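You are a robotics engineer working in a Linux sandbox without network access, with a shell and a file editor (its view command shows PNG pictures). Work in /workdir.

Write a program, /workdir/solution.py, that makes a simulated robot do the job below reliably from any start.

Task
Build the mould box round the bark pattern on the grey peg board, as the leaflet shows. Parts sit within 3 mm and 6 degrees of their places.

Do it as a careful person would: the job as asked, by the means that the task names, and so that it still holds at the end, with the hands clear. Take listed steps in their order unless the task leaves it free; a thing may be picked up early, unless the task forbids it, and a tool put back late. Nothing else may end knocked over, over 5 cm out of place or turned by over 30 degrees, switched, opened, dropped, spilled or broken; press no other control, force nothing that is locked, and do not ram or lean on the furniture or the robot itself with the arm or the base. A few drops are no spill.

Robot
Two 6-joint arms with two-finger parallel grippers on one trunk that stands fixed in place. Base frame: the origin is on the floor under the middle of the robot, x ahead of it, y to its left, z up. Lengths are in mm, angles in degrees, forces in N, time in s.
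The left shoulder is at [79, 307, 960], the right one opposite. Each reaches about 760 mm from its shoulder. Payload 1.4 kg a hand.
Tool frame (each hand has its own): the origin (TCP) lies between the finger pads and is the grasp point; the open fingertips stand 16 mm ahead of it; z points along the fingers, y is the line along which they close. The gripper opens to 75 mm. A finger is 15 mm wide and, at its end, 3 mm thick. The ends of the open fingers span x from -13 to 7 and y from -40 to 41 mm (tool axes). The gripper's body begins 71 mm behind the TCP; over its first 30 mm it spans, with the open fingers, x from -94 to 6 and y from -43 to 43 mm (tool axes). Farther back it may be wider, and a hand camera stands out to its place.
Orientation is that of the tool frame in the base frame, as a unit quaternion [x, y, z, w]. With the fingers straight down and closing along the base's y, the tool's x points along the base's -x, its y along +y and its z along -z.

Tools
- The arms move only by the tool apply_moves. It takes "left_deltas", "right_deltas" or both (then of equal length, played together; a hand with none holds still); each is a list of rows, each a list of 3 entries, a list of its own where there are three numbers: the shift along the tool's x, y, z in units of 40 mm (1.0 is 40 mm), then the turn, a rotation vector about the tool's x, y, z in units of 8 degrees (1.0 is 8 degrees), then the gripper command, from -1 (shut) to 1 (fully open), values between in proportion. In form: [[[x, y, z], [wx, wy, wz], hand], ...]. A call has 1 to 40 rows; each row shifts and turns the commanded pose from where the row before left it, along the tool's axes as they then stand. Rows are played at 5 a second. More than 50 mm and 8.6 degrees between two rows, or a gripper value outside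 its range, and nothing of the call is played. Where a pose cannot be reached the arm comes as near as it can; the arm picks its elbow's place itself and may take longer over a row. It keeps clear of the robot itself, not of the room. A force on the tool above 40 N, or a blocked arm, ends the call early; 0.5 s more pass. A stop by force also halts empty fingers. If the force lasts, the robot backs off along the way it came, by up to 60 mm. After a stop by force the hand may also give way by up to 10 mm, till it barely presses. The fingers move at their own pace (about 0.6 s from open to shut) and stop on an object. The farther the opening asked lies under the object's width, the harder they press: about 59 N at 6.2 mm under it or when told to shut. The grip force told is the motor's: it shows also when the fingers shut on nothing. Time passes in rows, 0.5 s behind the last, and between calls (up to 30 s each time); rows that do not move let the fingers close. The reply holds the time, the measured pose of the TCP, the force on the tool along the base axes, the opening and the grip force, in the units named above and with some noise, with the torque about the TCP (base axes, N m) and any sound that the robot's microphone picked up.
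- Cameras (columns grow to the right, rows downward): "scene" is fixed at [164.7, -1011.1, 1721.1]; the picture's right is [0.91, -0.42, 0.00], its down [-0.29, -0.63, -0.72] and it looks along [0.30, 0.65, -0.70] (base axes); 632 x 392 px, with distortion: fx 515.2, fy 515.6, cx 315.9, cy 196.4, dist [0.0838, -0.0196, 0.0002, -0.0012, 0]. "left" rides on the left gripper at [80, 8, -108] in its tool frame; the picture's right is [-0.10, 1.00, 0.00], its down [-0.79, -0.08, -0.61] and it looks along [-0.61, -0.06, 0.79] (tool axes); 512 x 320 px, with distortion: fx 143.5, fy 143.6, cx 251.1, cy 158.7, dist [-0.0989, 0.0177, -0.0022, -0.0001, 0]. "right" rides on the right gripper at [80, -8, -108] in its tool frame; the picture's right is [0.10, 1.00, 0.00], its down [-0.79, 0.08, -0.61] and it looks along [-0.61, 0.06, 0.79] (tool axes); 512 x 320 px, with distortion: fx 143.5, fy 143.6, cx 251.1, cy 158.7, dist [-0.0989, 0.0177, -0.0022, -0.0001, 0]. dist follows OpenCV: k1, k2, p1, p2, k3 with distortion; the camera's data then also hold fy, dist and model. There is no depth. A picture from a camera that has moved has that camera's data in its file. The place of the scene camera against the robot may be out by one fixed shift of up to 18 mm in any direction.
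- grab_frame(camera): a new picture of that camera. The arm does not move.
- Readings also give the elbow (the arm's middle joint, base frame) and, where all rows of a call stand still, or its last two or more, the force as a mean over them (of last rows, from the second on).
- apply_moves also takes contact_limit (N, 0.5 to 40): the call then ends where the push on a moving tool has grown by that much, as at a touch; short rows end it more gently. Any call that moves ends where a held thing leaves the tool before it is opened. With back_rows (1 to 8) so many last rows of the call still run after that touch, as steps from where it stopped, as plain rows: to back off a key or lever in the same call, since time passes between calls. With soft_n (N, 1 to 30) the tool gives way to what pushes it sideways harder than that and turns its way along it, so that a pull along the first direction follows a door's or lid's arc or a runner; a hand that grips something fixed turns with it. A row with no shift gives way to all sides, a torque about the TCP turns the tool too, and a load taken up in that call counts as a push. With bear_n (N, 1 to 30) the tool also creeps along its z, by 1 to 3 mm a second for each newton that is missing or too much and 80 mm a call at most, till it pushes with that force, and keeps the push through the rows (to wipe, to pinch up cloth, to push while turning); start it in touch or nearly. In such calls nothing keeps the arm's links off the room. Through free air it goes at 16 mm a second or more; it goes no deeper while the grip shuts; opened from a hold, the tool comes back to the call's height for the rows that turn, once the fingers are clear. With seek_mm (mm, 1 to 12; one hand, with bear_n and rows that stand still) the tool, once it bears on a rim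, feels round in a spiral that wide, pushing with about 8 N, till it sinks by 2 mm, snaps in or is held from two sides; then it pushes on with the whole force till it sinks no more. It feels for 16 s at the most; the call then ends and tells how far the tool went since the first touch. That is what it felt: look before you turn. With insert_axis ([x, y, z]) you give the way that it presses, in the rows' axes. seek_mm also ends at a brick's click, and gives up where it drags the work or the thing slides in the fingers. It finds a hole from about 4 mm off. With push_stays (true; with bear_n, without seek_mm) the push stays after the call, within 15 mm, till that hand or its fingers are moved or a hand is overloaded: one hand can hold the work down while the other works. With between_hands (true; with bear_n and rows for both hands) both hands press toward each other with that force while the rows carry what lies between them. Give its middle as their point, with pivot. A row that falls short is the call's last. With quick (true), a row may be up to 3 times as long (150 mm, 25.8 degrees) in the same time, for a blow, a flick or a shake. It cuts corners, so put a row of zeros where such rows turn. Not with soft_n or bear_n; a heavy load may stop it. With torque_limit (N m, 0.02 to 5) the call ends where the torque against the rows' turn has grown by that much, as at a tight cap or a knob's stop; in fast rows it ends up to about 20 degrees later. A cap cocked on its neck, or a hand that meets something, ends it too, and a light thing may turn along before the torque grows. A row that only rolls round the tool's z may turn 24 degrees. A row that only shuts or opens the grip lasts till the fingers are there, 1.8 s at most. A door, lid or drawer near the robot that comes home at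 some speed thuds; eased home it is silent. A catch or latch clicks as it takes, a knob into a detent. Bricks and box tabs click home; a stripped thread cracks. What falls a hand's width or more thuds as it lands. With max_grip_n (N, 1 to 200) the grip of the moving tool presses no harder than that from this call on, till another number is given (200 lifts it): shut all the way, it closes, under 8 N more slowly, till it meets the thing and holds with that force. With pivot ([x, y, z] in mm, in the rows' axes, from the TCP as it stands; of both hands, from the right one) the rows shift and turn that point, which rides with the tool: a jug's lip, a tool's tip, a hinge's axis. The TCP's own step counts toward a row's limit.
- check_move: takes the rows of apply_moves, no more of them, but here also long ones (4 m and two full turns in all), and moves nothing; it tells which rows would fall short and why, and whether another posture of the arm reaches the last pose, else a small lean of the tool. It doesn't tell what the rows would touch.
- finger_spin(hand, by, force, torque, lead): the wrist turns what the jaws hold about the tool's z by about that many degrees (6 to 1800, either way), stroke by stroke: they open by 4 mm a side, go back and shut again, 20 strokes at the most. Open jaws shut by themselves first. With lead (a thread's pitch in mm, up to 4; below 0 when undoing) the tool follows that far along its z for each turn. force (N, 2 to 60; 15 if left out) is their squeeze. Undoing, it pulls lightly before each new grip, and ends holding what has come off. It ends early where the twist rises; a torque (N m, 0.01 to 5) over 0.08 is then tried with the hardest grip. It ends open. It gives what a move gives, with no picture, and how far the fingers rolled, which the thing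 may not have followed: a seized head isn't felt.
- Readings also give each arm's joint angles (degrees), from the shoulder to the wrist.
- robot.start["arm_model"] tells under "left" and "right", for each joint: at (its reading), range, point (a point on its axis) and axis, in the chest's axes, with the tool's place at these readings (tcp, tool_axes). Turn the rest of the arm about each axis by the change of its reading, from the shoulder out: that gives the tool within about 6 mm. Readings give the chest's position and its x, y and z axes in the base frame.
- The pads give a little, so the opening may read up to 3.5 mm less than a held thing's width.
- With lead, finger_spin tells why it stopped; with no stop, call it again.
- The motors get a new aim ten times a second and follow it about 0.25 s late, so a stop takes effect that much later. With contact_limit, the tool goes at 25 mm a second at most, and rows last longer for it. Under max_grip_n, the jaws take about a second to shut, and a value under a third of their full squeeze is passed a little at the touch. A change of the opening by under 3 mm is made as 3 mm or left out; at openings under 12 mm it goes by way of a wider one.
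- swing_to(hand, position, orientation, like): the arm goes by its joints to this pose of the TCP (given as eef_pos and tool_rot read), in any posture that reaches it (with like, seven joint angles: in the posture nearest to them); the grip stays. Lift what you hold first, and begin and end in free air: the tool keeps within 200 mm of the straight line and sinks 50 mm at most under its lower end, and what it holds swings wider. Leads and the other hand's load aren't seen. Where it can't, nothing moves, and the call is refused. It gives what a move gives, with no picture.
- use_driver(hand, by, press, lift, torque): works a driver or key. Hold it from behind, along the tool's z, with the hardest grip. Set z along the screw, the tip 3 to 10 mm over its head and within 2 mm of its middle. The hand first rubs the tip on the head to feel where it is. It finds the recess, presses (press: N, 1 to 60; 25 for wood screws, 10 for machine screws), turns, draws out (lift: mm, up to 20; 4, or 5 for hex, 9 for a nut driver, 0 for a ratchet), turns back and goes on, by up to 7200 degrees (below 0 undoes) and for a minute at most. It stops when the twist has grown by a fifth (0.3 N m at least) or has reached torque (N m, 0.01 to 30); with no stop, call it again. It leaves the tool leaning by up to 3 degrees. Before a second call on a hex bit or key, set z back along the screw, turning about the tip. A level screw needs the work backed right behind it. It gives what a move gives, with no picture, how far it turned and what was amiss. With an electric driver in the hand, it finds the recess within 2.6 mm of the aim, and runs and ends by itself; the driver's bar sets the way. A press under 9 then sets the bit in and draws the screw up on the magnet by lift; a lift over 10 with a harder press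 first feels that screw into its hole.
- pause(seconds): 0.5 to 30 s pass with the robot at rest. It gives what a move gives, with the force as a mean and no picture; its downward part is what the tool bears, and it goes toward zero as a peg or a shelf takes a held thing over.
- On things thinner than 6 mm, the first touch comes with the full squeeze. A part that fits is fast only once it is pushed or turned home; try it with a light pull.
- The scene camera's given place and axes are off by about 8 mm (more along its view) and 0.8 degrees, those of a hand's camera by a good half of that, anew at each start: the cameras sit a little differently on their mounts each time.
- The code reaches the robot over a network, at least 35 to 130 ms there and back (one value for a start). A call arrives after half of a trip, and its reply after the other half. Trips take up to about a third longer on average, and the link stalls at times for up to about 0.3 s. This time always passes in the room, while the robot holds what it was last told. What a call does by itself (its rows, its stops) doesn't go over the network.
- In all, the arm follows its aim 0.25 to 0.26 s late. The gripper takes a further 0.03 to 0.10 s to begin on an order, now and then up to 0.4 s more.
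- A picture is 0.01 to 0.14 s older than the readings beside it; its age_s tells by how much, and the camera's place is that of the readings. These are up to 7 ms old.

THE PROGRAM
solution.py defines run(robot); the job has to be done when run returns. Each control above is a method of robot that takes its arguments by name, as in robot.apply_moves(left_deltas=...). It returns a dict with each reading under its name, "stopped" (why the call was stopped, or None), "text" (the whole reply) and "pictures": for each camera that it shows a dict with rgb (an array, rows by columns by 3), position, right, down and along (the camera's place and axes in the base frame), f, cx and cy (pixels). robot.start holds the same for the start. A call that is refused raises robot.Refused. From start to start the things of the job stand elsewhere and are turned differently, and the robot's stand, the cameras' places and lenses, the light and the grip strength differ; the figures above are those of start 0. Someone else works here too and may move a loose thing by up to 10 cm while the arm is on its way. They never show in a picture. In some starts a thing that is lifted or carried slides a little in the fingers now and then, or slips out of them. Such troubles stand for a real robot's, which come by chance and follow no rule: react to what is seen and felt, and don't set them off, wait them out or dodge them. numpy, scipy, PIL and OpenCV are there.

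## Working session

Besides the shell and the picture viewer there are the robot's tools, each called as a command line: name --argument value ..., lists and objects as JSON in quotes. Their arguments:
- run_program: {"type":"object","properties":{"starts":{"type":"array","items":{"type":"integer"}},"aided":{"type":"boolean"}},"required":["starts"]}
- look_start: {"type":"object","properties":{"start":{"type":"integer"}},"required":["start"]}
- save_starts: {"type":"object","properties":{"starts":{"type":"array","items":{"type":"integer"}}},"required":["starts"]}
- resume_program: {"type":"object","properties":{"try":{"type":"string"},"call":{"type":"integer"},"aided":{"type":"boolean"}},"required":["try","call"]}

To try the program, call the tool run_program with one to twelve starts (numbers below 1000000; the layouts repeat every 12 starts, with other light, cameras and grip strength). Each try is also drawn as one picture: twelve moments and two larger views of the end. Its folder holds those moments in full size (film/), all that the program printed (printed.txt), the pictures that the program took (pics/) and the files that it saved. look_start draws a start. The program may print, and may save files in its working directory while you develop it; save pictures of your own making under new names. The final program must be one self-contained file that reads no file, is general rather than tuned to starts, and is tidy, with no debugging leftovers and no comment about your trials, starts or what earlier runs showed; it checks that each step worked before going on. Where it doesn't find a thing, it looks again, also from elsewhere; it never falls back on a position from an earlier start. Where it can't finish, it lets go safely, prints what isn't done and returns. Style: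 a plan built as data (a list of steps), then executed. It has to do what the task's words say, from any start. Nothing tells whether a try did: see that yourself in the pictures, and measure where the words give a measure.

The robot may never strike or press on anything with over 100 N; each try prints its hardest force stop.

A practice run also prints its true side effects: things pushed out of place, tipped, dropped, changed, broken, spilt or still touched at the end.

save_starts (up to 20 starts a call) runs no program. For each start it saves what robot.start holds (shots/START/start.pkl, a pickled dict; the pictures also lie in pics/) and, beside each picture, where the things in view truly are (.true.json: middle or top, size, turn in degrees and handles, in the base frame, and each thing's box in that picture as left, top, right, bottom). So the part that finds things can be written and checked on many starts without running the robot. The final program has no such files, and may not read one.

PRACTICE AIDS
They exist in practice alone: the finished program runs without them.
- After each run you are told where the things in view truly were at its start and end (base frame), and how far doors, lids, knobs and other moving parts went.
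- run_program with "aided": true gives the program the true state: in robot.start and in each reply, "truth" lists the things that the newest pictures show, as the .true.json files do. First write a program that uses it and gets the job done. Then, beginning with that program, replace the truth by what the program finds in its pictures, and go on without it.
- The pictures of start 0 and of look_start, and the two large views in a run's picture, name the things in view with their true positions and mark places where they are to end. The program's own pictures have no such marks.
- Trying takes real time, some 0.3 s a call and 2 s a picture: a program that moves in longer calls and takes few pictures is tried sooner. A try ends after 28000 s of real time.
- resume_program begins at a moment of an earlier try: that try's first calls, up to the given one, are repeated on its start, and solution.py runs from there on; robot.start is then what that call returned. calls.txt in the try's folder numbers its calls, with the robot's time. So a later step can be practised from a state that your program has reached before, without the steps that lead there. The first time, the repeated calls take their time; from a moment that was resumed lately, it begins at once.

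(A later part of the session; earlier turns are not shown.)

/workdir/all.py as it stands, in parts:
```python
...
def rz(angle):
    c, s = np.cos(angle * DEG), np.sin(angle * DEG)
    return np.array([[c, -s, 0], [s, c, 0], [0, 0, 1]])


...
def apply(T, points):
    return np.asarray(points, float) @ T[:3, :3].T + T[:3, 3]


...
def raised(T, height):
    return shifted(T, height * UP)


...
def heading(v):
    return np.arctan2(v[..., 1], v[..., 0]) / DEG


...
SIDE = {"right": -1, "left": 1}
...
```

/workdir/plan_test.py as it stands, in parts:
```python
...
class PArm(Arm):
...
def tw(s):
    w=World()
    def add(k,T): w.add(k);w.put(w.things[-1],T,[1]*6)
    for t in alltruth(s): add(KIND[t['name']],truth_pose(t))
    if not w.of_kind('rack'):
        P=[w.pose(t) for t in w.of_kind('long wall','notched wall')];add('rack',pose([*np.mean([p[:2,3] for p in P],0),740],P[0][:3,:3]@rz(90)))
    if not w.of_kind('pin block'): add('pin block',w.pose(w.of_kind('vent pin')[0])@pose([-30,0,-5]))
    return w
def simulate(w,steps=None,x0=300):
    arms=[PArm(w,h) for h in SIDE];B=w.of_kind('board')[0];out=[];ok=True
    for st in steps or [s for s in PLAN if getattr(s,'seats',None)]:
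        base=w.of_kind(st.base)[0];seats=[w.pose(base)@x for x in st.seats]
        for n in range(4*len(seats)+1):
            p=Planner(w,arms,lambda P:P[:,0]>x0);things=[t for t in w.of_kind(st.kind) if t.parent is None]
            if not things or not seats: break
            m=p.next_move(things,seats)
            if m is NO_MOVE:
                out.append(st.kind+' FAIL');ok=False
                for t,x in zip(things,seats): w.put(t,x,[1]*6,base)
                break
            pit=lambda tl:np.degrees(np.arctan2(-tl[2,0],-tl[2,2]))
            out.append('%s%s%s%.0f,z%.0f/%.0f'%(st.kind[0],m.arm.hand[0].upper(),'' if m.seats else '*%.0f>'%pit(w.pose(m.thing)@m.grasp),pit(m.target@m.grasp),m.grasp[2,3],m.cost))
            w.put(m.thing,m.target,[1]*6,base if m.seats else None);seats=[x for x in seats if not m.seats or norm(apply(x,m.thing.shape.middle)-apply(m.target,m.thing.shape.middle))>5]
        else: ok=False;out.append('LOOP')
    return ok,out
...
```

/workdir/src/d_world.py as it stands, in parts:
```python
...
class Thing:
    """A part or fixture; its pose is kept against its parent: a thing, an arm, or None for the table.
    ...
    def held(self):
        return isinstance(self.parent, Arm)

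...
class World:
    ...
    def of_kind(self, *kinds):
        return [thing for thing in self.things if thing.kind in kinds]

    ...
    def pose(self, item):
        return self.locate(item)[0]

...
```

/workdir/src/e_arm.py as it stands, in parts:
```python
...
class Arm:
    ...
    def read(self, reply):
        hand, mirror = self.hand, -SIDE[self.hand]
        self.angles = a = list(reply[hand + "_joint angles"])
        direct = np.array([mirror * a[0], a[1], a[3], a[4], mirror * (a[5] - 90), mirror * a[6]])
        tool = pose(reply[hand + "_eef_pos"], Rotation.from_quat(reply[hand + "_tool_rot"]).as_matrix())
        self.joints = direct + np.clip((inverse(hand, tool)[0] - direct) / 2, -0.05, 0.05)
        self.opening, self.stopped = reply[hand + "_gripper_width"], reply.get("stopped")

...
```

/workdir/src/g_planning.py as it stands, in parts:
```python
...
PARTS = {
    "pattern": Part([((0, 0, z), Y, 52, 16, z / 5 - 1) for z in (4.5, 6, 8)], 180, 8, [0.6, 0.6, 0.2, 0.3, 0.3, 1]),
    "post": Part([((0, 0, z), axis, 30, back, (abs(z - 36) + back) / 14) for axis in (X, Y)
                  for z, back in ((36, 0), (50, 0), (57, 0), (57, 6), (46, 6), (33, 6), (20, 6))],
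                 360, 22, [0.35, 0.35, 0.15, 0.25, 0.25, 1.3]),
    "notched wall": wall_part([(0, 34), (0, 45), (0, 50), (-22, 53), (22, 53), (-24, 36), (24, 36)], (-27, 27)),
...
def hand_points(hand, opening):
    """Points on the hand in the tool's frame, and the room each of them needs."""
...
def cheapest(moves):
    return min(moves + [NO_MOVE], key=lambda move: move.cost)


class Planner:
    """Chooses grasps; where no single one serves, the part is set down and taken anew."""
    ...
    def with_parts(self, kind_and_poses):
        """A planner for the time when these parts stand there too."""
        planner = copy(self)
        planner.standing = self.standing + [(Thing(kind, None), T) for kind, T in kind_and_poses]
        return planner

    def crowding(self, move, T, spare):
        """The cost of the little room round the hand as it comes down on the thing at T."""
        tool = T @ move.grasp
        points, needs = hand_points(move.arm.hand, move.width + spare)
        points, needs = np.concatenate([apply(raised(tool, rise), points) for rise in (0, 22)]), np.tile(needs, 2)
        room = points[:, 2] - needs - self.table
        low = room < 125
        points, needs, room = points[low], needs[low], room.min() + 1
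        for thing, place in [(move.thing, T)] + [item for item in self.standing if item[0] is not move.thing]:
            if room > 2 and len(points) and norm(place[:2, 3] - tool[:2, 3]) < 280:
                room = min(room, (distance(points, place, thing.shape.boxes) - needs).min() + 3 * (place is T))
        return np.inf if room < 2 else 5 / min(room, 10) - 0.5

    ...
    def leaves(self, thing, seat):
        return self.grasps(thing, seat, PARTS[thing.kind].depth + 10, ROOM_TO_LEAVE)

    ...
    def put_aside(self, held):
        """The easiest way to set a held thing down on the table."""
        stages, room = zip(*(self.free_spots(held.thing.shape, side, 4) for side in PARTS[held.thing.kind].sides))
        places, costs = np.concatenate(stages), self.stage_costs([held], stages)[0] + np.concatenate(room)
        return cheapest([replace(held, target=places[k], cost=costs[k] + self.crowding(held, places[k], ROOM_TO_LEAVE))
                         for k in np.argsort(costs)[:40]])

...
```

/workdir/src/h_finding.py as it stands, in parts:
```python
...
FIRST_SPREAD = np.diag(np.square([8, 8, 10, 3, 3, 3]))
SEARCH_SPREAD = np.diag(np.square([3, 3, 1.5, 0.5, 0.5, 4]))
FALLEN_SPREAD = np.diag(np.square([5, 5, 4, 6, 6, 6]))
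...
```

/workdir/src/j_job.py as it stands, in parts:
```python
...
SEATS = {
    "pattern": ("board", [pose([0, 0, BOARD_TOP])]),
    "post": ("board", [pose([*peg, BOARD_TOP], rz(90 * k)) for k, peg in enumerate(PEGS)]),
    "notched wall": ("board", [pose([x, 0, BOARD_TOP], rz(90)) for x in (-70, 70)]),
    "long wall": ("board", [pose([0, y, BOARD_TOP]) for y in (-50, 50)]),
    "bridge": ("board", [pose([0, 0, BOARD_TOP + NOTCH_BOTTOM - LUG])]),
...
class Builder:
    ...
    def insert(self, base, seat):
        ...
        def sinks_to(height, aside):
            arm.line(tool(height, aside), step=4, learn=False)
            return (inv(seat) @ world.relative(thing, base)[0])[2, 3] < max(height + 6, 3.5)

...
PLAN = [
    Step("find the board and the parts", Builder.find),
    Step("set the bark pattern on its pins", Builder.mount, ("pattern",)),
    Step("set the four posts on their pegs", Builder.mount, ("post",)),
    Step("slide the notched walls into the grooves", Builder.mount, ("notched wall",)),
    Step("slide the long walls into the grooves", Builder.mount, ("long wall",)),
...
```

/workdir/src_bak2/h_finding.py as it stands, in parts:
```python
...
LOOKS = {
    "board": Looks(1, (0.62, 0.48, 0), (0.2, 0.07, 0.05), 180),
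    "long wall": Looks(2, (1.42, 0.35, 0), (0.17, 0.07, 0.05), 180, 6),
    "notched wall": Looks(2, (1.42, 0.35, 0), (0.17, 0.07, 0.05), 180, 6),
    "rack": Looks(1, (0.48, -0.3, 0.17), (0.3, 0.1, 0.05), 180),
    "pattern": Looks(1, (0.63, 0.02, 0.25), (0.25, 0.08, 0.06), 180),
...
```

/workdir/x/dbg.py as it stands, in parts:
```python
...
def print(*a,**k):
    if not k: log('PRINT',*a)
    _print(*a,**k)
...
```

```bash
cd /workdir && cut -c1-190 runs/016_start10/debug.txt | sed -n '1,135p'
```

```text
[7 8s]   pic 0 right  
[10 13s]   pic 1 right  
[13 19s]   pic 2 right  
[16 23s]   pic 3 right  
[19 27s]   pic 4 right  
[22 31s]   pic 5 right  
[25 34s]   pic 6 right  
[28 38s]   pic 7 right  
[33 46s]   pic 8 left  
[36 50s]   pic 9 left  
[39 56s]   pic 10 left  
[42 58s]   pic 11 left  
[45 61s]   pic 12 left  
[48 66s]   pic 13 left  
[48 66s] ADOPT longW1 [516.7  45.9 745.2] yaw -4 tilt 0
[48 66s] ADOPT longW2 [523.9 147.2 745.1] yaw -4 tilt 1
[48 66s] ADOPT notchedW3 [520.1  95.7 744.5] yaw -4 tilt 1
[48 66s] ADOPT notchedW4 [512.4  -4.7 756.5] yaw -5 tilt 2
[48 66s] ADOPT rack5 [519.5  69.  737.9] yaw 86 tilt 0
[48 66s] ADOPT pattern6 [384.1  18.2 738.2] yaw 39 tilt 0
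[48 66s] ADOPT pin block7 [ 493.6 -424.3  737.8] yaw -70 tilt 0
[48 66s] ADOPT bridge8 [ 340.9 -439.5  738. ] yaw 85 tilt 0
[48 66s] ADOPT post9 [ 264.2 -196.3  737.6] yaw 47 tilt 0
[48 66s] ADOPT post10 [ 408.2 -494.   737.7] yaw 55 tilt 0
[48 66s] ADOPT post11 [ 552.1 -313.2  737.5] yaw 143 tilt 0
[48 66s]    votes post12 [ 0.   0.1 -0.9  0.5  0.3 -0.   0.  -1.6]
[48 66s] ADOPT post12 [ 558.  -187.6  737.5] yaw 57 tilt 0
[48 66s] ADOPT sprue13 [ 540.6 -135.8  736.9] yaw 167 tilt 0
[48 66s] ADOPT vent14 [ 505.  -453.2  741.2] yaw -86 tilt 1
[48 66s] PICK pattern6 right [384.1  18.2 737.7] yaw 39 tilt 0 pitch 15>15 tcp [-4.1  0.  23.5] cost 1.6 -> [ 409.  -167.9  759.4] yaw 98 tilt 0 seat
[53 105s]   pic 14 right board0:0.73 pattern6:0.74 
[55 107s]   pic 15 right board0:0.74 pattern6:0.72 
[57 110s]   settled [-0.5  0.1 -1.6] rot [ 0.3 -0.1 -0. ] 
[58 111s]   hold 51.5 [-1.5 -0.  -2.6 -0.   0.2 -0. ]
[60 113s]   pic 16 right board0:0.69 pattern6:0.62 inhand [-1.1  0.  -3.3  0.1 -0.   0.1]
[60 113s]       rel err [-1.6  0.6  0.7] tilt 1 1 yaw 120.6 121
[65 125s]   watch (array([316.3,  -5.4, 859.3]), '254')
[66 125s]   pic 17 right board0:0.80 pattern6:0.72 inhand [-1.1  0.  -3.1  0.2  0.   0.1]
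[66 125s]       rel err [-0.7 -0.4  0.8] tilt 0 1 yaw 179.9 -180
[67 125s]   pic 18 left board0:0.78 pattern6:0.46 inhand [-1.1 -0.  -3.4  0.2 -0.  -0.1]
[67 125s]       rel err [-0.5 -0.3  1.3] tilt 0 1 yaw -179.9 -180
[69 130s]   pic 19 right board0:0.79 pattern6:0.71 inhand [-1.   0.  -3.4  0.1  0.  -0. ]
[69 130s]       rel err [-1.1 -0.   1.5] tilt 1 1 yaw 179.6 -180
[70 130s]   pic 20 left board0:0.76 pattern6:0.55 inhand [-1.   0.  -3.4  0.2  0.  -0.1]
[70 130s]       rel err [-1.1  0.   1.5] tilt 1 1 yaw 179.7 -180
[78 140s]   settled [0.3 0.5 1.7] rot [ 0.5 -0.4 -0.1] 
[79 142s]   pressed [-0.1  0.5 10.1] lag [ 0.2  2.   0.2 -1.2  0.5  0.2] F [-3.1, -2.5, 6.6] open 51.5
[83 146s]   pic 21 right board0:0.80 pattern6:0.61 
[84 146s]   pic 22 left board0:0.78 pattern6:0.71 
[84 146s]   SEATED pattern6 [-0.   0.2  0.9  0.4 -0.3 -0.3]
[84 146s] PICK post9 right [ 263.9 -196.4  738. ] yaw 47 tilt 0 pitch 15>15 tcp [ 0.  0. 36.] cost 0.5 -> [ 369.3 -244.4  759.2] yaw 8 tilt 0 seat
[90 165s]   pic 23 right board0:0.81 post9:0.47 
[92 168s]   pic 24 right board0:0.79 post9:0.41 
[99 177s]   settled [ 0.3 -0.1  0.2] rot [-0.2 -0.1  0.1] 
[100 179s]   hold 29.5 [ 3.1  0.   0.3  0.   0.7 -0. ]
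[102 181s]   pic 25 right board0:0.82 post9:0.59 inhand [2.3 0.2 0.  0.1 1.4 0.1]
[102 181s]       rel err [-1.6 -0.8  1.7] tilt 1 0 yaw 129.1 129
[107 191s]   watch (array([458.7, -77.7, 863.3]), '246')
[108 191s]   pic 26 right board0:0.81 post9:0.67 inhand [ 2.4  0.2 -0.1  0.2  1.5 -0.2]
[108 191s]       rel err [-0.4 -0.   1.2] tilt 0 1 yaw 89.9 90
[109 191s]   pic 27 left board0:0.82 post9:0.60 inhand [ 2.5  0.1 -0.2  0.3  1.4 -0. ]
[109 191s]       rel err [-0.4 -0.4  1.4] tilt 1 1 yaw 89.6 90
[111 196s]   pic 28 right board0:0.79 post9:0.66 inhand [ 2.5  0.1 -0.2  0.3  1.4  0. ]
[111 196s]       rel err [-0.9  0.   0.5] tilt 0 1 yaw 89.5 90
[112 196s]   pic 29 left board0:0.81 post9:0.74 inhand [ 2.5  0.1 -0.2  0.3  1.4  0.1]
[112 196s]       rel err [-0.9 -0.2  0.6] tilt 0 1 yaw 89.4 90
[121 207s]   settled [ 0.4 -0.8  1.3] rot [ 0.5 -0.4 -0. ] 
[122 209s]   pressed [ 1.6 -0.8 11.8] lag [-0.1  2.2  0.8 -2.3 -0.6 -0.3] F [-2.0, 0.3, 9.8] open 29.5
[123 209s]   pic 30 right board0:0.79 post9:0.64 inhand [2.4 0.2 0.1 0.2 1.5 0.1]
[123 209s]       rel err [-0.  -0.7  0.6] tilt 1 2 yaw 89.7 90
[126 212s]   pic 31 right board0:0.82 post9:0.64 inhand [2.3 0.2 0.1 0.2 1.6 0.1]
[126 212s]       rel err [-0.  -0.7  0.9] tilt 0 1 yaw 89.8 90
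[127 212s]   pic 32 left board0:0.83 post9:0.71 inhand [2.3 0.2 0.  0.3 1.5 0.3]
[127 212s]       rel err [-0.  -0.7  1. ] tilt 0 1 yaw 89.6 90
[132 219s]   settled [0.4 0.3 1.6] rot [ 0.  -0.3 -0. ] 
[133 221s]   pressed [ 0.4 -0.5  0.6] lag [-0.2  0.5  0.1 -0.2  0.3  0. ] F [-0.2, 0.5, 0.1] open 29.5
[134 222s]   pressed [ 0.2 -0.2  9.9] lag [ 0.1  2.   0.9 -2.6 -0.2 -0.4] F [-3.0, -0.6, 10.1] open 29.5
[138 226s]   pic 33 right board0:0.81 post9:0.48 
[139 226s]   pic 34 left board0:0.83 post9:0.71 
[139 226s]   SEATED post9 [-0.3 -0.4  1.  -0.1  0.4 -0.7]
[139 226s] PICK post12 right [ 557.8 -188.2  737.4] yaw 57 tilt 0 pitch 20>20 tcp [ 0.  0. 36.] cost 0.7 -> [ 468.2 -230.1  759.1] yaw 98 tilt 0 seat
[146 246s]   pic 35 right board0:0.63 post12:0.64 
[148 249s]   pic 36 right board0:0.83 post12:0.58 
[151 253s]   settled [-0.8  0.5 -1.1] rot [-0.2  0.3 -0.1] 
[152 255s]   hold 29.5 [-0.9  0.  -0.4  0.  -0.2  0. ]
[154 256s]   pic 37 right board0:0.85 post12:0.60 inhand [-0.9  0.2 -0.2  0.1  0.9 -0.2]
[154 256s]       rel err [1.  0.2 0.4] tilt 2 1 yaw 138.9 139
[159 270s]   watch (array([ 317. , -111.5,  863.9]), '248')
[160 270s]   pic 38 right board0:0.78 *notchedW4:0.33 post12:0.66 inhand [-1.1  0.2 -0.1  0.1  0.9 -0.3]
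[160 270s]       rel err [-0.8  0.2  1.2] tilt 1 0 yaw 179.6 -180
[161 270s]   pic 39 left board0:0.83 post12:0.79 inhand [-0.9  0.1 -0.4  0.1  0.6 -0.2]
[161 270s]       rel err [-0.8 -0.2  1.5] tilt 1 0 yaw 179.5 -180
[163 274s]   pic 40 right board0:0.71 post12:0.52 inhand [-0.9  0.1 -0.4  0.   0.6 -0.3]
[163 274s]       rel err [-0.6  0.   0.7] tilt 0 0 yaw 180.0 -180
[164 274s]   pic 41 left board0:0.83 post12:0.74 inhand [-0.9  0.1 -0.4  0.1  0.6 -0.1]
[164 274s]       rel err [-0.6  0.   0.8] tilt 0 0 yaw 179.8 -180
[172 284s]   settled [-0.  -0.2 -1.5] rot [-0.4  0.3 -0.3] 
[173 286s]   pressed [-0.1 -0.   1.7] lag [ 0.2  0.3  0.6 -0.9  0.   0.2] F [0.1, -0.9, 0.9] open 29.5
[174 288s]   pressed [-0.  -0.4 10.1] lag [-0.3  1.6  0.9 -2.4 -0.5  0.1] F [3.7, 0.6, 8.2] open 29.5
[178 292s]   pic 42 right board0:0.74 *notchedW4:0.32 post12:0.58 
[179 292s]   pic 43 left board0:0.84 post12:0.66 
[179 292s]   SEATED post12 [-0.2 -0.4  0.4 -0.3  0.4 -0.5]
[179 292s] PICK post10 right [ 408.2 -495.3  737.5] yaw 55 tilt 1 pitch 16>15 tcp [ 0.  0. 36.] cost 0.7 -> [448.4 -91.5 759.4] yaw -172 tilt 0 seat
[185 309s]   pic 44 right board0:0.79 post10:0.64 
[187 311s]   pic 45 right board0:0.64 post10:0.62 
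[190 315s]   settled [-0.7  0.4 -1.5] rot [ 0.   0.2 -0.4] 
[191 317s]   hold 29.7 [-0.4  0.  -1.3  0.  -0.   0. ]
[193 319s]   pic 46 right board0:0.57 post10:0.61 inhand [-0.9  0.2 -1.2 -0.1  1.5  0.1]
[193 319s]       rel err [ 1.4 -1.2  0.5] tilt 2 1 yaw 136.9 137
[198 332s]   watch (array([319.3,  63.7, 865.1]), '260')
[199 332s]   pic 47 right board0:0.78 notchedW4:0.68/s3 post10:0.62 inhand [-1.   0.2 -1.3  0.2  1.3  0.3]
[199 332s]       rel err [-1.7  0.2  0.7] tilt 0 1 yaw -90.4 -90
[200 332s]   pic 48 left board0:0.85 *notchedW4:0.34 post10:0.73 inhand [-0.7  0.  -1.6  0.3  1.2  0.3]
[200 332s]       rel err [-1.2  0.4  1.2] tilt 0 1 yaw -90.5 -90
[202 337s]   pic 49 right board0:0.78 notchedW4:0.61/s9 post10:0.58 inhand [-0.7  0.1 -1.6  0.4  1.3  0.4]
[202 337s]       rel err [-1.6  0.3  0.9] tilt 0 1 yaw -90.1 -89
[203 337s]   pic 50 left board0:0.83 *notchedW4:0.17 post10:0.66 inhand [-0.6  0.1 -1.7  0.4  1.3  0.4]
[203 337s]       rel err [-1.3  0.4  1. ] tilt 0 1 yaw -90.0 -89
[205 341s]   settled [-0.3 -0.  -1.5] rot [-0.   0.1  0.1] 
[206 342s]   pressed [0.1 0.8 0.4] lag [ 0.4  0.4  0.4 -0.5  0.2 -0.1] F [1.6, -0.7, 0.2] open 29.7
[207 344s]   pressed [-0.   0.6  9.3] lag [-0.3  1.4  1.  -1.9  0.1  0.1] F [0.1, 0.8, 4.9] open 29.7
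[211 348s]   pic 51 right board0:0.77 post10:0.56 
[212 348s]   pic 52 left board0:0.83 *notchedW4:0.19 post10:0.59 
[212 348s]   SEATED post10 [-0.1 -0.1 -0.4  1.   0.1 -0.2]
[212 348s] PICK post11 right [ 552.1 -314.3  737.6] yaw 143 tilt 0 pitch 15>15 tcp [ 0.  0. 36.] cost 0.7 -> [ 349.7 -106.   759.1] yaw -82 tilt 0 seat
[218 365s]   pic 53 right board0:0.90 post11:0.64 
[220 367s]   pic 54 right board0:0.92 post11:0.53 
[224 372s]   settled [ 0.5 -0.9  0.1] rot [-0.  -0.2  0.1] 
[225 373s]   hold 29.5 [ 0.5  0.   1.3 -0.   0.   0. ]
[227 375s]   pic 55 right board0:0.91 post11:0.59 inhand [0.7 0.  1.6 0.2 1.3 0. ]
[227 375s]       rel err [1.4 0.6 0. ] tilt 2 1 yaw -135.0 -134
[232 390s]   watch (array([488.4,  -6.2, 865. ]), '231')
[233 390s]   pic 56 right board0:0.86 *notchedW4:0.32 post11:0.66 inhand [ 0.7  0.1  1.6  0.3  1.2 -0.3]
[233 390s]       rel err [-2.3  0.2  0.2] tilt 1 1 yaw 0.3 1
[234 390s]   pic 57 left board0:0.86 *notchedW4:0.17 post11:0.79 inhand [ 0.9  0.1  1.3  0.3  1.1 -0.3]
```

```bash
cd /workdir && grep -n "PICK\|SEATED\|PRINT\|ONWARD\|votes\|STRAIN\|REFUSED\|!!\|END" runs/016_start10/debug.txt | cut -c1-200 | tail -42; grep -n -A42 "PICK sprue" runs/016_start10/debug.txt | cut -c1-170
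```

```text
26:[48 66s]    votes post12 [ 0.   0.1 -0.9  0.5  0.3 -0.   0.  -1.6]
30:[48 66s] PICK pattern6 right [384.1  18.2 737.7] yaw 39 tilt 0 pitch 15>15 tcp [-4.1  0.  23.5] cost 1.6 -> [ 409.  -167.9  759.4] yaw 98 tilt 0 seat
50:[84 146s]   SEATED pattern6 [-0.   0.2  0.9  0.4 -0.3 -0.3]
51:[84 146s] PICK post9 right [ 263.9 -196.4  738. ] yaw 47 tilt 0 pitch 15>15 tcp [ 0.  0. 36.] cost 0.5 -> [ 369.3 -244.4  759.2] yaw 8 tilt 0 seat
80:[139 226s]   SEATED post9 [-0.3 -0.4  1.  -0.1  0.4 -0.7]
81:[139 226s] PICK post12 right [ 557.8 -188.2  737.4] yaw 57 tilt 0 pitch 20>20 tcp [ 0.  0. 36.] cost 0.7 -> [ 468.2 -230.1  759.1] yaw 98 tilt 0 seat
102:[179 292s]   SEATED post12 [-0.2 -0.4  0.4 -0.3  0.4 -0.5]
103:[179 292s] PICK post10 right [ 408.2 -495.3  737.5] yaw 55 tilt 1 pitch 16>15 tcp [ 0.  0. 36.] cost 0.7 -> [448.4 -91.5 759.4] yaw -172 tilt 0 seat
124:[212 348s]   SEATED post10 [-0.1 -0.1 -0.4  1.   0.1 -0.2]
125:[212 348s] PICK post11 right [ 552.1 -314.3  737.6] yaw 143 tilt 0 pitch 15>15 tcp [ 0.  0. 36.] cost 0.7 -> [ 349.7 -106.   759.1] yaw -82 tilt 0 seat
152:[261 432s]   SEATED post11 [ 0.2 -0.1  0.4  0.  -0.4 -0.7]
153:[261 432s] PICK notchedW4 right [514.6  -3.7 744.4] yaw -4 tilt 0 pitch 25>25 tcp [ 0.  0. 45.] cost 1.9 -> [ 419.  -237.4  759.7] yaw 8 tilt 0 seat
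175:[298 487s]   SEATED notchedW4 [-0.   0.   0.8 -0.1 -0.2 -0.1]
176:[298 487s] PICK notchedW3 left [520.8  97.2 744.5] yaw -4 tilt 0 pitch 30>30 tcp [ 0.  0. 45.] cost 2.7 -> [398.9 -98.7 760.1] yaw 8 tilt 0 seat
198:[344 546s]   SEATED notchedW3 [ 0.2  0.5  0.6 -0.  -0.6  0. ]
199:[344 546s] PICK longW1 right [517.3  46.9 744.3] yaw -4 tilt 0 pitch 30>30 tcp [ 0.  0. 47.] cost 3.0 -> [ 458.5 -161.2  759.8] yaw 98 tilt 0 seat
221:[387 607s]   SEATED longW1 [-0.6  0.1  0.9 -0.4  0.1 -0.1]
222:[387 607s] PICK longW2 left [523.9 147.7 744.6] yaw -4 tilt 1 pitch 35>35 tcp [ 0.  0. 47.] cost 3.1 -> [ 359.4 -175.2  759.9] yaw -82 tilt 0 seat
244:[431 665s]   SEATED longW2 [-0.3 -0.6  1.3 -0.1  0.  -0.2]
245:[431 665s] PICK bridge8 right [ 340.6 -439.8  738.6] yaw 84 tilt 0 pitch 15>15 tcp [ 2.6  0.  20.7] cost 1.3 -> [ 409.  -168.1  807.8] yaw -82 tilt 0 seat
265:[472 726s]   SEATED bridge8 [ 0.3  0.3  1.1 -0.2  0.  -0.2]
266:[472 726s] PICK sprue13 right [ 540.1 -136.2  737.4] yaw 168 tilt 0 pitch 20>20 tcp [ 0.9  0.5 62.8] cost 1.2 -> [ 406.  -146.4  779.6] yaw -112 tilt 0 seat
382:[631 924s] PRINT Trying again: the sprue pin does not go in.
383:[632 925s] ONWARD 199 False False
384:[632 925s] PRINT Stopping: no hand can bring the sprue pin to its place.
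385:[633 927s] ONWARD 199 False False
386:[633 927s] PRINT Traceback (most recent call last):
401:[633 927s] END real 1107 148 pics
266:[472 726s] PICK sprue13 right [ 540.1 -136.2  737.4] yaw 168 tilt 0 pitch 20>20 tcp [ 0.9  0.5 62.8] cost 1.2 -> [ 406.  -146.4  779.6] yaw -112 tilt 0 seat
267-[477 736s]   pic 110 right board0:0.91 sprue13:0.79 
268-[479 738s]   pic 111 right board0:0.89 sprue13:0.73 
269-[481 741s]   settled [-0.2 -0.2 -1.2] rot [-0.1  0.4 -0. ] 
270-[482 742s]   hold 20.3 [-1.8  0.  -2.5  0.  -0.4  0. ]
271-[484 744s]   pic 112 right board0:0.91 sprue13:0.68 inhand [-0.9  0.  -2.1  0.2  2.4 -0.1]
272-[484 744s]       rel err [ 0.6 -0.6 -0.6] tilt 3 0 yaw -110.3 -160
273-[489 755s]   watch (array([313.9,  30.9, 864.3]), '246')
274-[490 755s]   pic 113 right board0:0.89 bridge8:0.76 sprue13:0.66 inhand [-0.7 -0.  -2.2  0.3  3.2 -0.1]
275-[490 755s]       rel err [0.5 0.7 0.5] tilt 1 2 yaw -30.3 -80
276-[491 755s]   pic 114 left board0:0.86 bridge8:0.76 sprue13:0.71 inhand [-1.3  0.  -1.5  0.3  2.6 -0.2]
277-[491 755s]       rel err [-0.6  0.6 -0. ] tilt 1 2 yaw -30.2 -80
278-[493 757s]   pic 115 right board0:0.71/s3 bridge8:0.78 sprue13:0.65 inhand [-1.2  0.1 -1.5  0.5  2.7 -0.3]
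279-[493 757s]       rel err [-0.  -0.1  0.5] tilt 0 3 yaw -30.0 -80
280-[494 757s]   pic 116 left board0:0.86 bridge8:0.76 sprue13:0.85/s3 inhand [ 0.5  0.1 -2.1  0.5  0.7 -0.3]
281-[494 757s]       rel err [0.  1.  1.5] tilt 2 3 yaw -29.9 -80
282-[497 762s]   settled [-0.5  0.2  0.6] rot [-0.2  0.2  0. ] 
283-[498 764s]   pressed [ 0.5 -0.1  0.4] lag [-0.2  0.5  0.5 -0.2 -0.4 -0.2] F [2.7, 1.6, 2.0] open 20.3
284-[499 765s]   pressed [-0.7 -1.2 -0.1] lag [ 0.3  0.8  0.1 -0.2  0.2 -0.2] F [3.0, -0.6, 1.4] open 20.3
285-[500 768s]   pressed [-0.9 -1.  13.7] lag [ 0.3  2.4  1.3 -2.6 -0.6 -0.2] F [0.1, -2.1, 10.4] open 20.3
286-[501 768s]   pic 117 right *pattern6:0.29 sprue13:0.52 inhand [ 0.1  0.1 -2.5  0.4  0.9 -0.3]
287-[501 768s]       rel err [0.4 0.5 0.6] tilt 1 1 yaw -30.1 -80
288-[504 771s]   pic 118 right board0:0.90 bridge8:0.83 *pattern6:0.32 sprue13:0.61 inhand [-0.1  0.1 -2.3  0.5  1.5 -0.3]
289-[504 771s]       rel err [ 0.3  0.2 -0.1] tilt 1 1 yaw -30.1 -80
290-[505 771s]   pic 119 left board0:0.87 bridge8:0.75 sprue13:0.86 inhand [-0.5  0.1 -1.8  0.5  0.9 -0.4]
291-[505 771s]       rel err [-0.5  0.2 -0.5] tilt 1 1 yaw -30.0 -80
292-[513 781s]   settled [-0.5  0.1  0.3] rot [-0.6  0.3  0.1] 
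293-[514 782s]   pressed [-0.5 -0.9 -0.8] lag [-0.2  0.6  0.1  0.  -0.3 -0.1] F [0.4, 1.3, 1.3] open 20.3
294-[515 784s]   pressed [ 0.  -0.8  0.2] lag [ 0.3  0.5  0.7 -0.5  0.1  0.4] F [-1.0, 0.0, 0.9] open 20.3
295-[516 786s]   pressed [-0.6 -0.2 14.2] lag [ 0.3  2.   1.9 -2.9  0.2 -0.1] F [3.9, -1.0, 11.2] open 20.3
296-[517 786s]   pic 120 right board0:0.96 *pattern6:0.26 sprue13:0.54 inhand [-0.3  0.3 -1.9  0.6  0.6 -0.4]
297-[517 786s]       rel err [0.  0.3 0.4] tilt 0 1 yaw -30.6 -80
298-[520 790s]   pic 121 right board0:0.90 bridge8:0.81 sprue13:0.66 inhand [-0.4  0.2 -1.8  0.4  0.6 -0.4]
299-[520 790s]       rel err [-0.7  0.   0.4] tilt 1 1 yaw -30.3 -80
300-[521 790s]   pic 122 left board0:0.84 bridge8:0.75 sprue13:0.85 inhand [-0.5  0.2 -1.6  0.5  0.5 -0.4]
301-[521 790s]       rel err [ 0.2 -0.1 -0.7] tilt 1 1 yaw -30.3 -80
302-[531 801s]   settled [-0.8 -0.2 -0.6] rot [0.2 0.1 0. ] 
303-[532 803s]   pressed [-0.6  0.8 -0.1] lag [-0.3  0.6  0.3 -0.3 -0.3 -0.2] F [-4.0, -0.4, -0.5] open 20.3
304-[533 804s]   pressed [-0.8 -0.8 -1.5] lag [-0.3  0.8  0.   0.1 -0.2 -0.2] F [0.3, -0.7, 1.9] open 20.3
305-[534 807s]   pressed [-0.3 -1.4 13.2] lag [ 0.3  1.9  1.9 -3.  -0.2  0.3] F [2.4, 0.4, 11.2] open 20.3
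306-[535 807s]   pic 123 right sprue13:0.55 inhand [-0.4  0.1 -1.8  0.4  0.4 -0.4]
307-[535 807s]       rel err [-0.5  0.6  0.2] tilt 0 1 yaw -30.2 -80
308-[538 810s]   pic 124 right board0:0.92 bridge8:0.81 sprue13:0.65 inhand [-0.4  0.1 -1.8  0.3  0.5 -0.3]
```

```bash
cd /workdir; ls -l --time-style=full-iso runs/015_start*/printed.txt runs/014_start*/printed.txt runs/016*/printed.txt | awk '{print $7,$9}'; sed -n '135,265p' runs/016_start10/debug.txt | grep -v "rel err" | cut -c1-150 | sed -n '14,64p'
```

```text
23:17:18.603052005 runs/014_start13/printed.txt
23:22:04.943065693 runs/014_start15/printed.txt
23:12:22.011037826 runs/014_start17/printed.txt
23:29:05.689152210 runs/015_start24/printed.txt
23:29:07.421556411 runs/015_start25/printed.txt
23:29:07.315319453 runs/015_start26/printed.txt
23:29:41.221398207 runs/015_start27/printed.txt
23:29:06.590201873 runs/015_start28/printed.txt
23:30:15.922047865 runs/015_start29/printed.txt
23:30:15.719707963 runs/015_start30/printed.txt
23:29:43.407087611 runs/015_start31/printed.txt
23:30:13.587884227 runs/015_start32/printed.txt
23:30:13.767393624 runs/015_start33/printed.txt
23:29:41.307087510 runs/015_start34/printed.txt
23:29:43.455685356 runs/015_start35/printed.txt
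00:22:21.015238564 runs/016_start10/printed.txt
[261 432s]       truth {'centre': [511.0, -3.0, 777.0], 'yaw': -4.0, 'tilt': 0} est centre [514.7  -3.8 775.4]
[261 432s]   SEATED post11 [ 0.2 -0.1  0.4  0.  -0.4 -0.7]
[261 432s] PICK notchedW4 right [514.6  -3.7 744.4] yaw -4 tilt 0 pitch 25>25 tcp [ 0.  0. 45.] cost 1.9 -> [ 419.  -237.4  759.7] yaw 8 tilt 0 seat
[266 446s]   pic 65 right board0:0.85 notchedW4:0.75 
[268 448s]   pic 66 right board0:0.84 notchedW4:0.66 
[273 454s]   settled [ 0.3 -0.1 -2. ] rot [ 0.3 -0.4  0.1] 
[274 456s]   hold 8.1 [-0.6  0.  -1.9 -0.   0.4  0. ]
[276 458s]   pic 67 right board0:0.83 ?notchedW4:0.67 inhand [-1.8 -0.1 -1.8 -0.1 -0.6  0.3]
[281 468s]   watch (array([387.3, -40.2, 866. ]), '260')
[282 468s]   pic 68 right board0:0.74 ?notchedW4:0.67 inhand [-1.8 -0.3 -2.  -0.1 -0.8  0.4]
[283 468s]   pic 69 left board0:0.72 notchedW4:0.62 inhand [-1.5 -0.3 -2.3 -0.2 -0.8  0.3]
[285 471s]   pic 70 right board0:0.75 ?notchedW4:0.70 inhand [-1.6 -0.3 -2.4 -0.1 -0.9  0.4]
[286 471s]   pic 71 left board0:0.74 notchedW4:0.71/s3 inhand [-1.6 -0.3 -2.8 -0.3  0.8  0.4]
[290 477s]   settled [ 0.3  0.3 -0.2] rot [-0.  -0.1 -0.2] 
[291 478s]   pressed [-0.2 -0.2  0. ] lag [-0.1  0.2  0.8 -1.1  0.5  0.2] F [-0.4, -0.3, 1.9] open 8.1
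[292 480s]   pressed [-0.9 -0.2 -0.8] lag [-0.2  0.3  1.  -1.5  0.3  0.1] F [-0.8, -0.7, 1.9] open 8.1
[293 483s]   pressed [-1.1  0.4 10.3] lag [-0.2  2.4  1.  -3.1 -0.1 -0.3] F [-4.7, -1.3, 12.9] open 8.1
[297 487s]   pic 72 right board0:0.76 notchedW4:0.71 
[298 487s]   pic 73 left board0:0.71 notchedW4:0.73 
[298 487s]   SEATED notchedW4 [-0.   0.   0.8 -0.1 -0.2 -0.1]
[298 487s] PICK notchedW3 left [520.8  97.2 744.5] yaw -4 tilt 0 pitch 30>30 tcp [ 0.  0. 45.] cost 2.7 -> [398.9 -98.7 760.1] yaw 8 tilt 0 seat
[306 501s]   pic 74 left board0:0.91 notchedW3:0.84 
[308 503s]   pic 75 left board0:0.90 notchedW3:0.79 
[311 507s]   settled [-0.7  0.3 -1.2] rot [-0.2 -0.   0.3] 
[312 509s]   hold 8.3 [ 0.   0.  -0.9  0.   0.4  0. ]
[314 510s]   pic 76 left board0:0.89 ?notchedW3:0.91 inhand [-1.1 -0.1  0.1 -0.2  0.7  0.1]
[319 519s]   watch (array([ 390.1, -284.5,  867.6]), '235')
[320 519s]   pic 77 left board0:0.83 ?notchedW3:0.84 inhand [-1.2 -0.3  0.2 -0.2  0.7  0.3]
[321 519s]   pic 78 right board0:0.82 notchedW3:0.74 inhand [-1.  -0.1 -0.2 -0.1  0.7  0.2]
[323 522s]   pic 79 left board0:0.86 ?notchedW3:0.86 inhand [-1.1  0.  -0.1 -0.1  0.7 -0.1]
[324 522s]   pic 80 right board0:0.81 notchedW3:0.70 inhand [-1.   0.2 -0.2  0.   0.7 -0.2]
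[336 536s]   settled [ 0.2 -0.6 -2.2] rot [-0.2 -0.2 -0.1] 
[337 537s]   pressed [-1.   0.9 -0.1] lag [ 0.3 -0.7  0.2 -0.3  0.2  0.3] F [4.5, -7.0, 0.7] open 8.1
[338 539s]   pressed [0.1 1.2 2.4] lag [ 0.2  0.3  1.  -1.   0.1  0.2] F [2.8, -6.0, 1.0] open 8.1
[339 542s]   pressed [-0.1  0.7  9.6] lag [-0.2  1.5  0.7 -1.6 -0.5 -0.4] F [0.2, 0.4, 3.8] open 8.1
[343 546s]   pic 81 left board0:0.74 notchedW3:0.81 
[344 546s]   pic 82 right board0:0.79 notchedW3:0.67 
[344 546s]   SEATED notchedW3 [ 0.2  0.5  0.6 -0.  -0.6  0. ]
[344 546s] PICK longW1 right [517.3  46.9 744.3] yaw -4 tilt 0 pitch 30>30 tcp [ 0.  0. 47.] cost 3.0 -> [ 458.5 -161.2  759.8] yaw 98 tilt 0 seat
[352 563s]   pic 83 right board0:0.86 longW1:0.76 
[354 565s]   pic 84 right board0:0.85 longW1:0.76 
[356 568s]   settled [ 0.   0.2 -1.5] rot [-0.  -0.4 -0.1] 
[357 570s]   hold 8.3 [-0.7  0.  -1.4 -0.   0.4  0. ]
[359 571s]   pic 85 right board0:0.84 ?longW1:0.69 inhand [-0.7  0.  -0.6  0.3  0.1  0.4]
[364 582s]   watch (array([350.5,  -4.6, 868.7]), '246')
[365 582s]   pic 86 right board0:0.76 ?longW1:0.69 inhand [-0.8  0.1 -0.5  0.4  0.1  0.5]
[366 582s]   pic 87 left board0:0.83 longW1:0.73 inhand [-0.6  0.1 -1.2  0.2  0.   0.4]
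[368 585s]   pic 88 right board0:0.80 ?longW1:0.70 inhand [-0.6  0.1 -1.1  0.3 -0.   0.4]
[369 585s]   pic 89 left board0:0.83 longW1:0.74 inhand [-0.6  0.1 -1.2  0.2  0.   0.3]
[379 596s]   settled [0.2 0.9 3.1] rot [ 0.3 -0.4 -0.3] 
[380 598s]   pressed [-0.5  1.  -0.4] lag [ 0.2  0.5  0.2 -0.1  0.4  0.4] F [-3.2, -2.1, 1.1] open 8.3
```

```bash
cd /workdir && python3 - <<'EOF'
def sub(path,a,b,n=1):
    s=open(path).read();assert s.count(a)>=1,(path,a);open(path,'w').write(s.replace(a,b) if n==0 else s.replace(a,b,n))
p='src/g_planning.py'
sub(p,'''        points, needs = np.concatenate([apply(raised(tool, rise), points) for rise in (0, 22)]), np.tile(needs, 2)
''','''        tips = hand_points(move.arm.hand, move.width + 4)[0][:36]
        points = np.concatenate([apply(tool, points), apply(raised(tool, 22), points), apply(raised(tool, 1), tips)])
        needs = np.r_[needs, needs, np.zeros(len(tips))]
''')
sub(p,'for side in PARTS[held.thing.kind].sides))','for side in LOOKS[held.thing.kind].sides))')
sub('src/h_finding.py','SEARCH_SPREAD = np.diag(np.square([3, 3, 1.5, 0.5, 0.5, 4]))','SEARCH_SPREAD = np.diag(np.square([3, 3, 0.7, 0.4, 0.4, 4]))')
sub('src/j_job.py','< max(height + 6, 3.5)','< max(height + 6, 3.5 if mouth < 30 else 8)')
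s=open('plan_test.py').read()
s=s.replace("for st in steps or [s for s in PLAN if getattr(s,'seats',None)]:\n        base=w.of_kind(st.base)[0];seats=[w.pose(base)@x for x in st.seats]","for kind,(bs,sts) in SEATS.items():\n        st=Thing(kind,None);base=w.of_kind(bs)[0];seats=[w.pose(base)@x for x in sts]")
open('plan_test.py','w').write(s)
EOF
cat > reloc.py <<'EOF'
from plan_test import *
def costs(w,T):
    arms=[PArm(w,h) for h in SIDE];p=Planner(w,arms,None);p.standing=[(w.things[0] if 0 else Thing('board',None),T)];out=[]
    for kind,(bs,sts) in list(SEATS.items())[:5]:
        out.append(max(cheapest(p.leaves(Thing(kind,None),T@s)).cost for s in sts));p=p.with_parts([(kind,T@s) for s in sts])
    return np.array(out)
for s in map(int,sys.argv[1:]):
    w=tw(s);T=w.pose(w.of_kind('board')[0]);print(s,T[:2,3],heading(T[:3,0]),costs(w,T))
    for d in ([(0,0),(-22,0),(-42,0),(-35,25),(-35,-25)] if s in (2,4,6) else []):
        for a in (-25,-12,0,12,25):
            print('  ',d,a,costs(w,pose(T[:3,3]+[*d,0],rz(a)@T[:3,:3])).round(1),flush=True)
EOF
export OMP_NUM_THREADS=1 OPENBLAS_NUM_THREADS=1; python3 -c "
from dev import *
print(hand_points('left',20)[0][:40,2])"; (time python3 reloc.py 2 6 > /tmp/a.txt 2>&1 &  python3 reloc.py 4 0 1 3 5 7 8 9 10 11 >/tmp/b.txt 2>&1; wait); cat /tmp/a.txt /tmp/b.txt
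```

```text
[16. 16. 16. 16. 16. 16. 16. 16. 16. 16. 16. 16. 11. 11. 11. 11. 11. 11. 11. 11. 11. 11. 11. 11.  5.  5.  5.  5.  5.  5.  5.  5.  5.  5.  5.  5.  5.  5.  5.  5.]
2 [523.  39.] 176.0 [  1.16   1.94 199.     1.32   1.05]
   (0, 0) -25 [1.1 1.6 3.  1.1 1. ]
   (0, 0) -12 [1.1 1.9 4.5 1.2 1. ]
   (0, 0) 0 [  1.2   1.9 199.    1.3   1.1]
   (0, 0) 12 [1.2 2.  5.  1.3 1.1]
   (0, 0) 25 [1.3 2.3 2.6 1.4 1.2]
   (-22, 0) -25 [1.1 1.4 2.3 1.  0.9]
   (-22, 0) -12 [1.1 1.5 3.3 1.1 1. ]
   (-22, 0) 0 [  1.1   1.6 199.    1.1   1. ]
   (-22, 0) 12 [1.1 1.7 3.3 1.1 1. ]
   (-22, 0) 25 [1.2 1.9 1.9 1.2 1.1]
   (-42, 0) -25 [1.1 1.2 1.7 1.  0.9]
   (-42, 0) -12 [1.1 1.2 2.6 1.  0.9]
   (-42, 0) 0 [1.1 1.3 4.2 1.1 0.9]
   (-42, 0) 12 [1.1 1.5 2.4 1.1 1. ]
   (-42, 0) 25 [1.2 1.5 1.3 1.1 1. ]
   (-35, 25) -25 [1.1 1.1 2.3 1.  0.9]
   (-35, 25) -12 [1.1 1.2 3.2 1.  0.9]
   (-35, 25) 0 [1.1 1.4 5.1 1.1 0.9]
   (-35, 25) 12 [1.1 1.5 2.4 1.2 1. ]
   (-35, 25) 25 [1.1 1.6 1.2 1.2 1. ]
   (-35, -25) -25 [1.1 1.4 1.5 1.1 1. ]
   (-35, -25) -12 [1.1 1.2 2.5 1.1 1. ]
   (-35, -25) 0 [1.1 1.2 4.2 1.1 1. ]
   (-35, -25) 12 [1.2 1.3 2.9 1.  1. ]
   (-35, -25) 25 [1.1 1.5 1.6 1.1 1. ]
6 [576. -49.] -77.0 [3.6  2.45 2.3  7.1  3.02]
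   (0, 0) -25 [2.3 2.7 2.3 5.6 2.1]
   (0, 0) -12 [  4.1   2.5   2.3 199.    4. ]
   (0, 0) 0 [3.6 2.5 2.3 7.1 3. ]
   (0, 0) 12 [2.8 2.1 1.6 4.4 2.4]
   (0, 0) 25 [2.6 2.5 2.3 3.5 2.1]
   (-22, 0) -25 [1.7 2.3 1.9 4.1 1.6]
   (-22, 0) -12 [  2.4   2.    1.6 199.    2.4]
   (-22, 0) 0 [2.8 2.  1.6 5.3 2.5]
   (-22, 0) 12 [2.3 1.7 1.2 3.7 2. ]
   (-22, 0) 25 [2.1 2.  1.5 2.7 1.8]
   (-42, 0) -25 [1.3 1.9 1.3 2.8 1.3]
   (-42, 0) -12 [1.6 1.7 1.2 6.8 1.6]
   (-42, 0) 0 [2.2 1.6 1.2 4.1 2. ]
   (-42, 0) 12 [1.9 1.4 1.1 2.8 1.7]
   (-42, 0) 25 [1.7 1.7 1.2 2.1 1.6]
   (-35, 25) -25 [1.6 1.8 1.2 3.5 1.5]
   (-35, 25) -12 [2.2 1.6 1.2 7.5 2.2]
   (-35, 25) 0 [2.1 1.5 1.1 4.1 1.9]
   (-35, 25) 12 [1.7 1.6 1.2 2.8 1.6]
   (-35, 25) 25 [1.6 1.9 1.4 2.  1.5]
   (-35, -25) -25 [1.3 2.3 2.1 2.9 1.3]
   (-35, -25) -12 [1.5 2.  1.5 9.1 1.6]
   (-35, -25) 0 [2.5 1.6 1.2 5.2 2.5]
   (-35, -25) 12 [2.3 1.4 1.  3.6 2. ]
   (-35, -25) 25 [2.1 1.7 1.2 2.7 1.9]
4 [627.  35.] 5.0 [  2.9  199.   199.     3.3    2.46]
   (0, 0) -25 [  2.5   7.7 199.    2.8   2.1]
   (0, 0) -12 [  2.6 199.  199.    3.6   2.2]
   (0, 0) 0 [  2.9 199.  199.    3.3   2.5]
   (0, 0) 12 [  3.5 199.  199.    3.5   2.8]
   (0, 0) 25 [  3.4 199.  199.    3.7   2.7]
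   (-22, 0) -25 [  2.    4.5 199.    2.1   1.8]
   (-22, 0) -12 [  2.1   5.1 199.    2.8   1.9]
   (-22, 0) 0 [  2.3   5.1 199.    2.7   2.1]
   (-22, 0) 12 [  2.9   6.1 199.    2.7   2.4]
   (-22, 0) 25 [  2.8   6.5 199.    2.9   2.3]
   (-42, 0) -25 [  1.7   3.6 199.    1.9   1.5]
   (-42, 0) -12 [  1.7   3.9 199.    2.1   1.6]
   (-42, 0) 0 [  2.    4.  199.    2.1   1.7]
   (-42, 0) 12 [  2.3   4.4 199.    2.1   2.1]
   (-42, 0) 25 [2.3 4.9 4.6 2.3 2. ]
   (-35, 25) -25 [  1.6   3.3 199.    1.7   1.5]
   (-35, 25) -12 [  1.7   3.9 199.    2.    1.5]
   (-35, 25) 0 [  1.8   5.  199.    2.8   1.6]
   (-35, 25) 12 [  2.1   6.5 199.    2.8   2. ]
   (-35, 25) 25 [2.8 5.  4.9 2.9 2.4]
   (-35, -25) -25 [  2.    3.7 199.    2.2   1.8]
   (-35, -25) -12 [  2.1   3.6 199.    2.    1.9]
   (-35, -25) 0 [  2.5   3.7 199.    2.    2.1]
   (-35, -25) 12 [  2.2   4.  199.    2.    2. ]
   (-35, -25) 25 [  2.2   4.7 199.    2.2   1.9]
0 [ 482. -165.] 96.0 [1.05 0.84 0.9  1.65 1.05]
1 [ 389. -177.] -16.0 [0.92 0.78 0.96 0.92 0.85]
3 [ 496. -110.] -89.0 [1.11 1.11 0.96 1.79 1.08]
5 [507. -82.] -84.0 [1.23 1.29 0.99 4.42 1.22]
7 [503.  24.] -91.0 [1.27 1.14 0.97 3.34 1.23]
8 [ 359. -168.] -80.0 [0.99 0.74 0.87 1.   0.91]
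9 [ 495. -148.] -26.999999999999996 [1.04 1.21 1.07 1.13 0.95]
10 [ 406. -167.] -82.0 [0.99 0.77 0.88 1.08 0.93]
11 [ 468. -152.] -65.0 [1.06 0.81 0.89 1.7  1.06]
real	2m23.417s
user	1m57.999s
sys	0m0.157s
```

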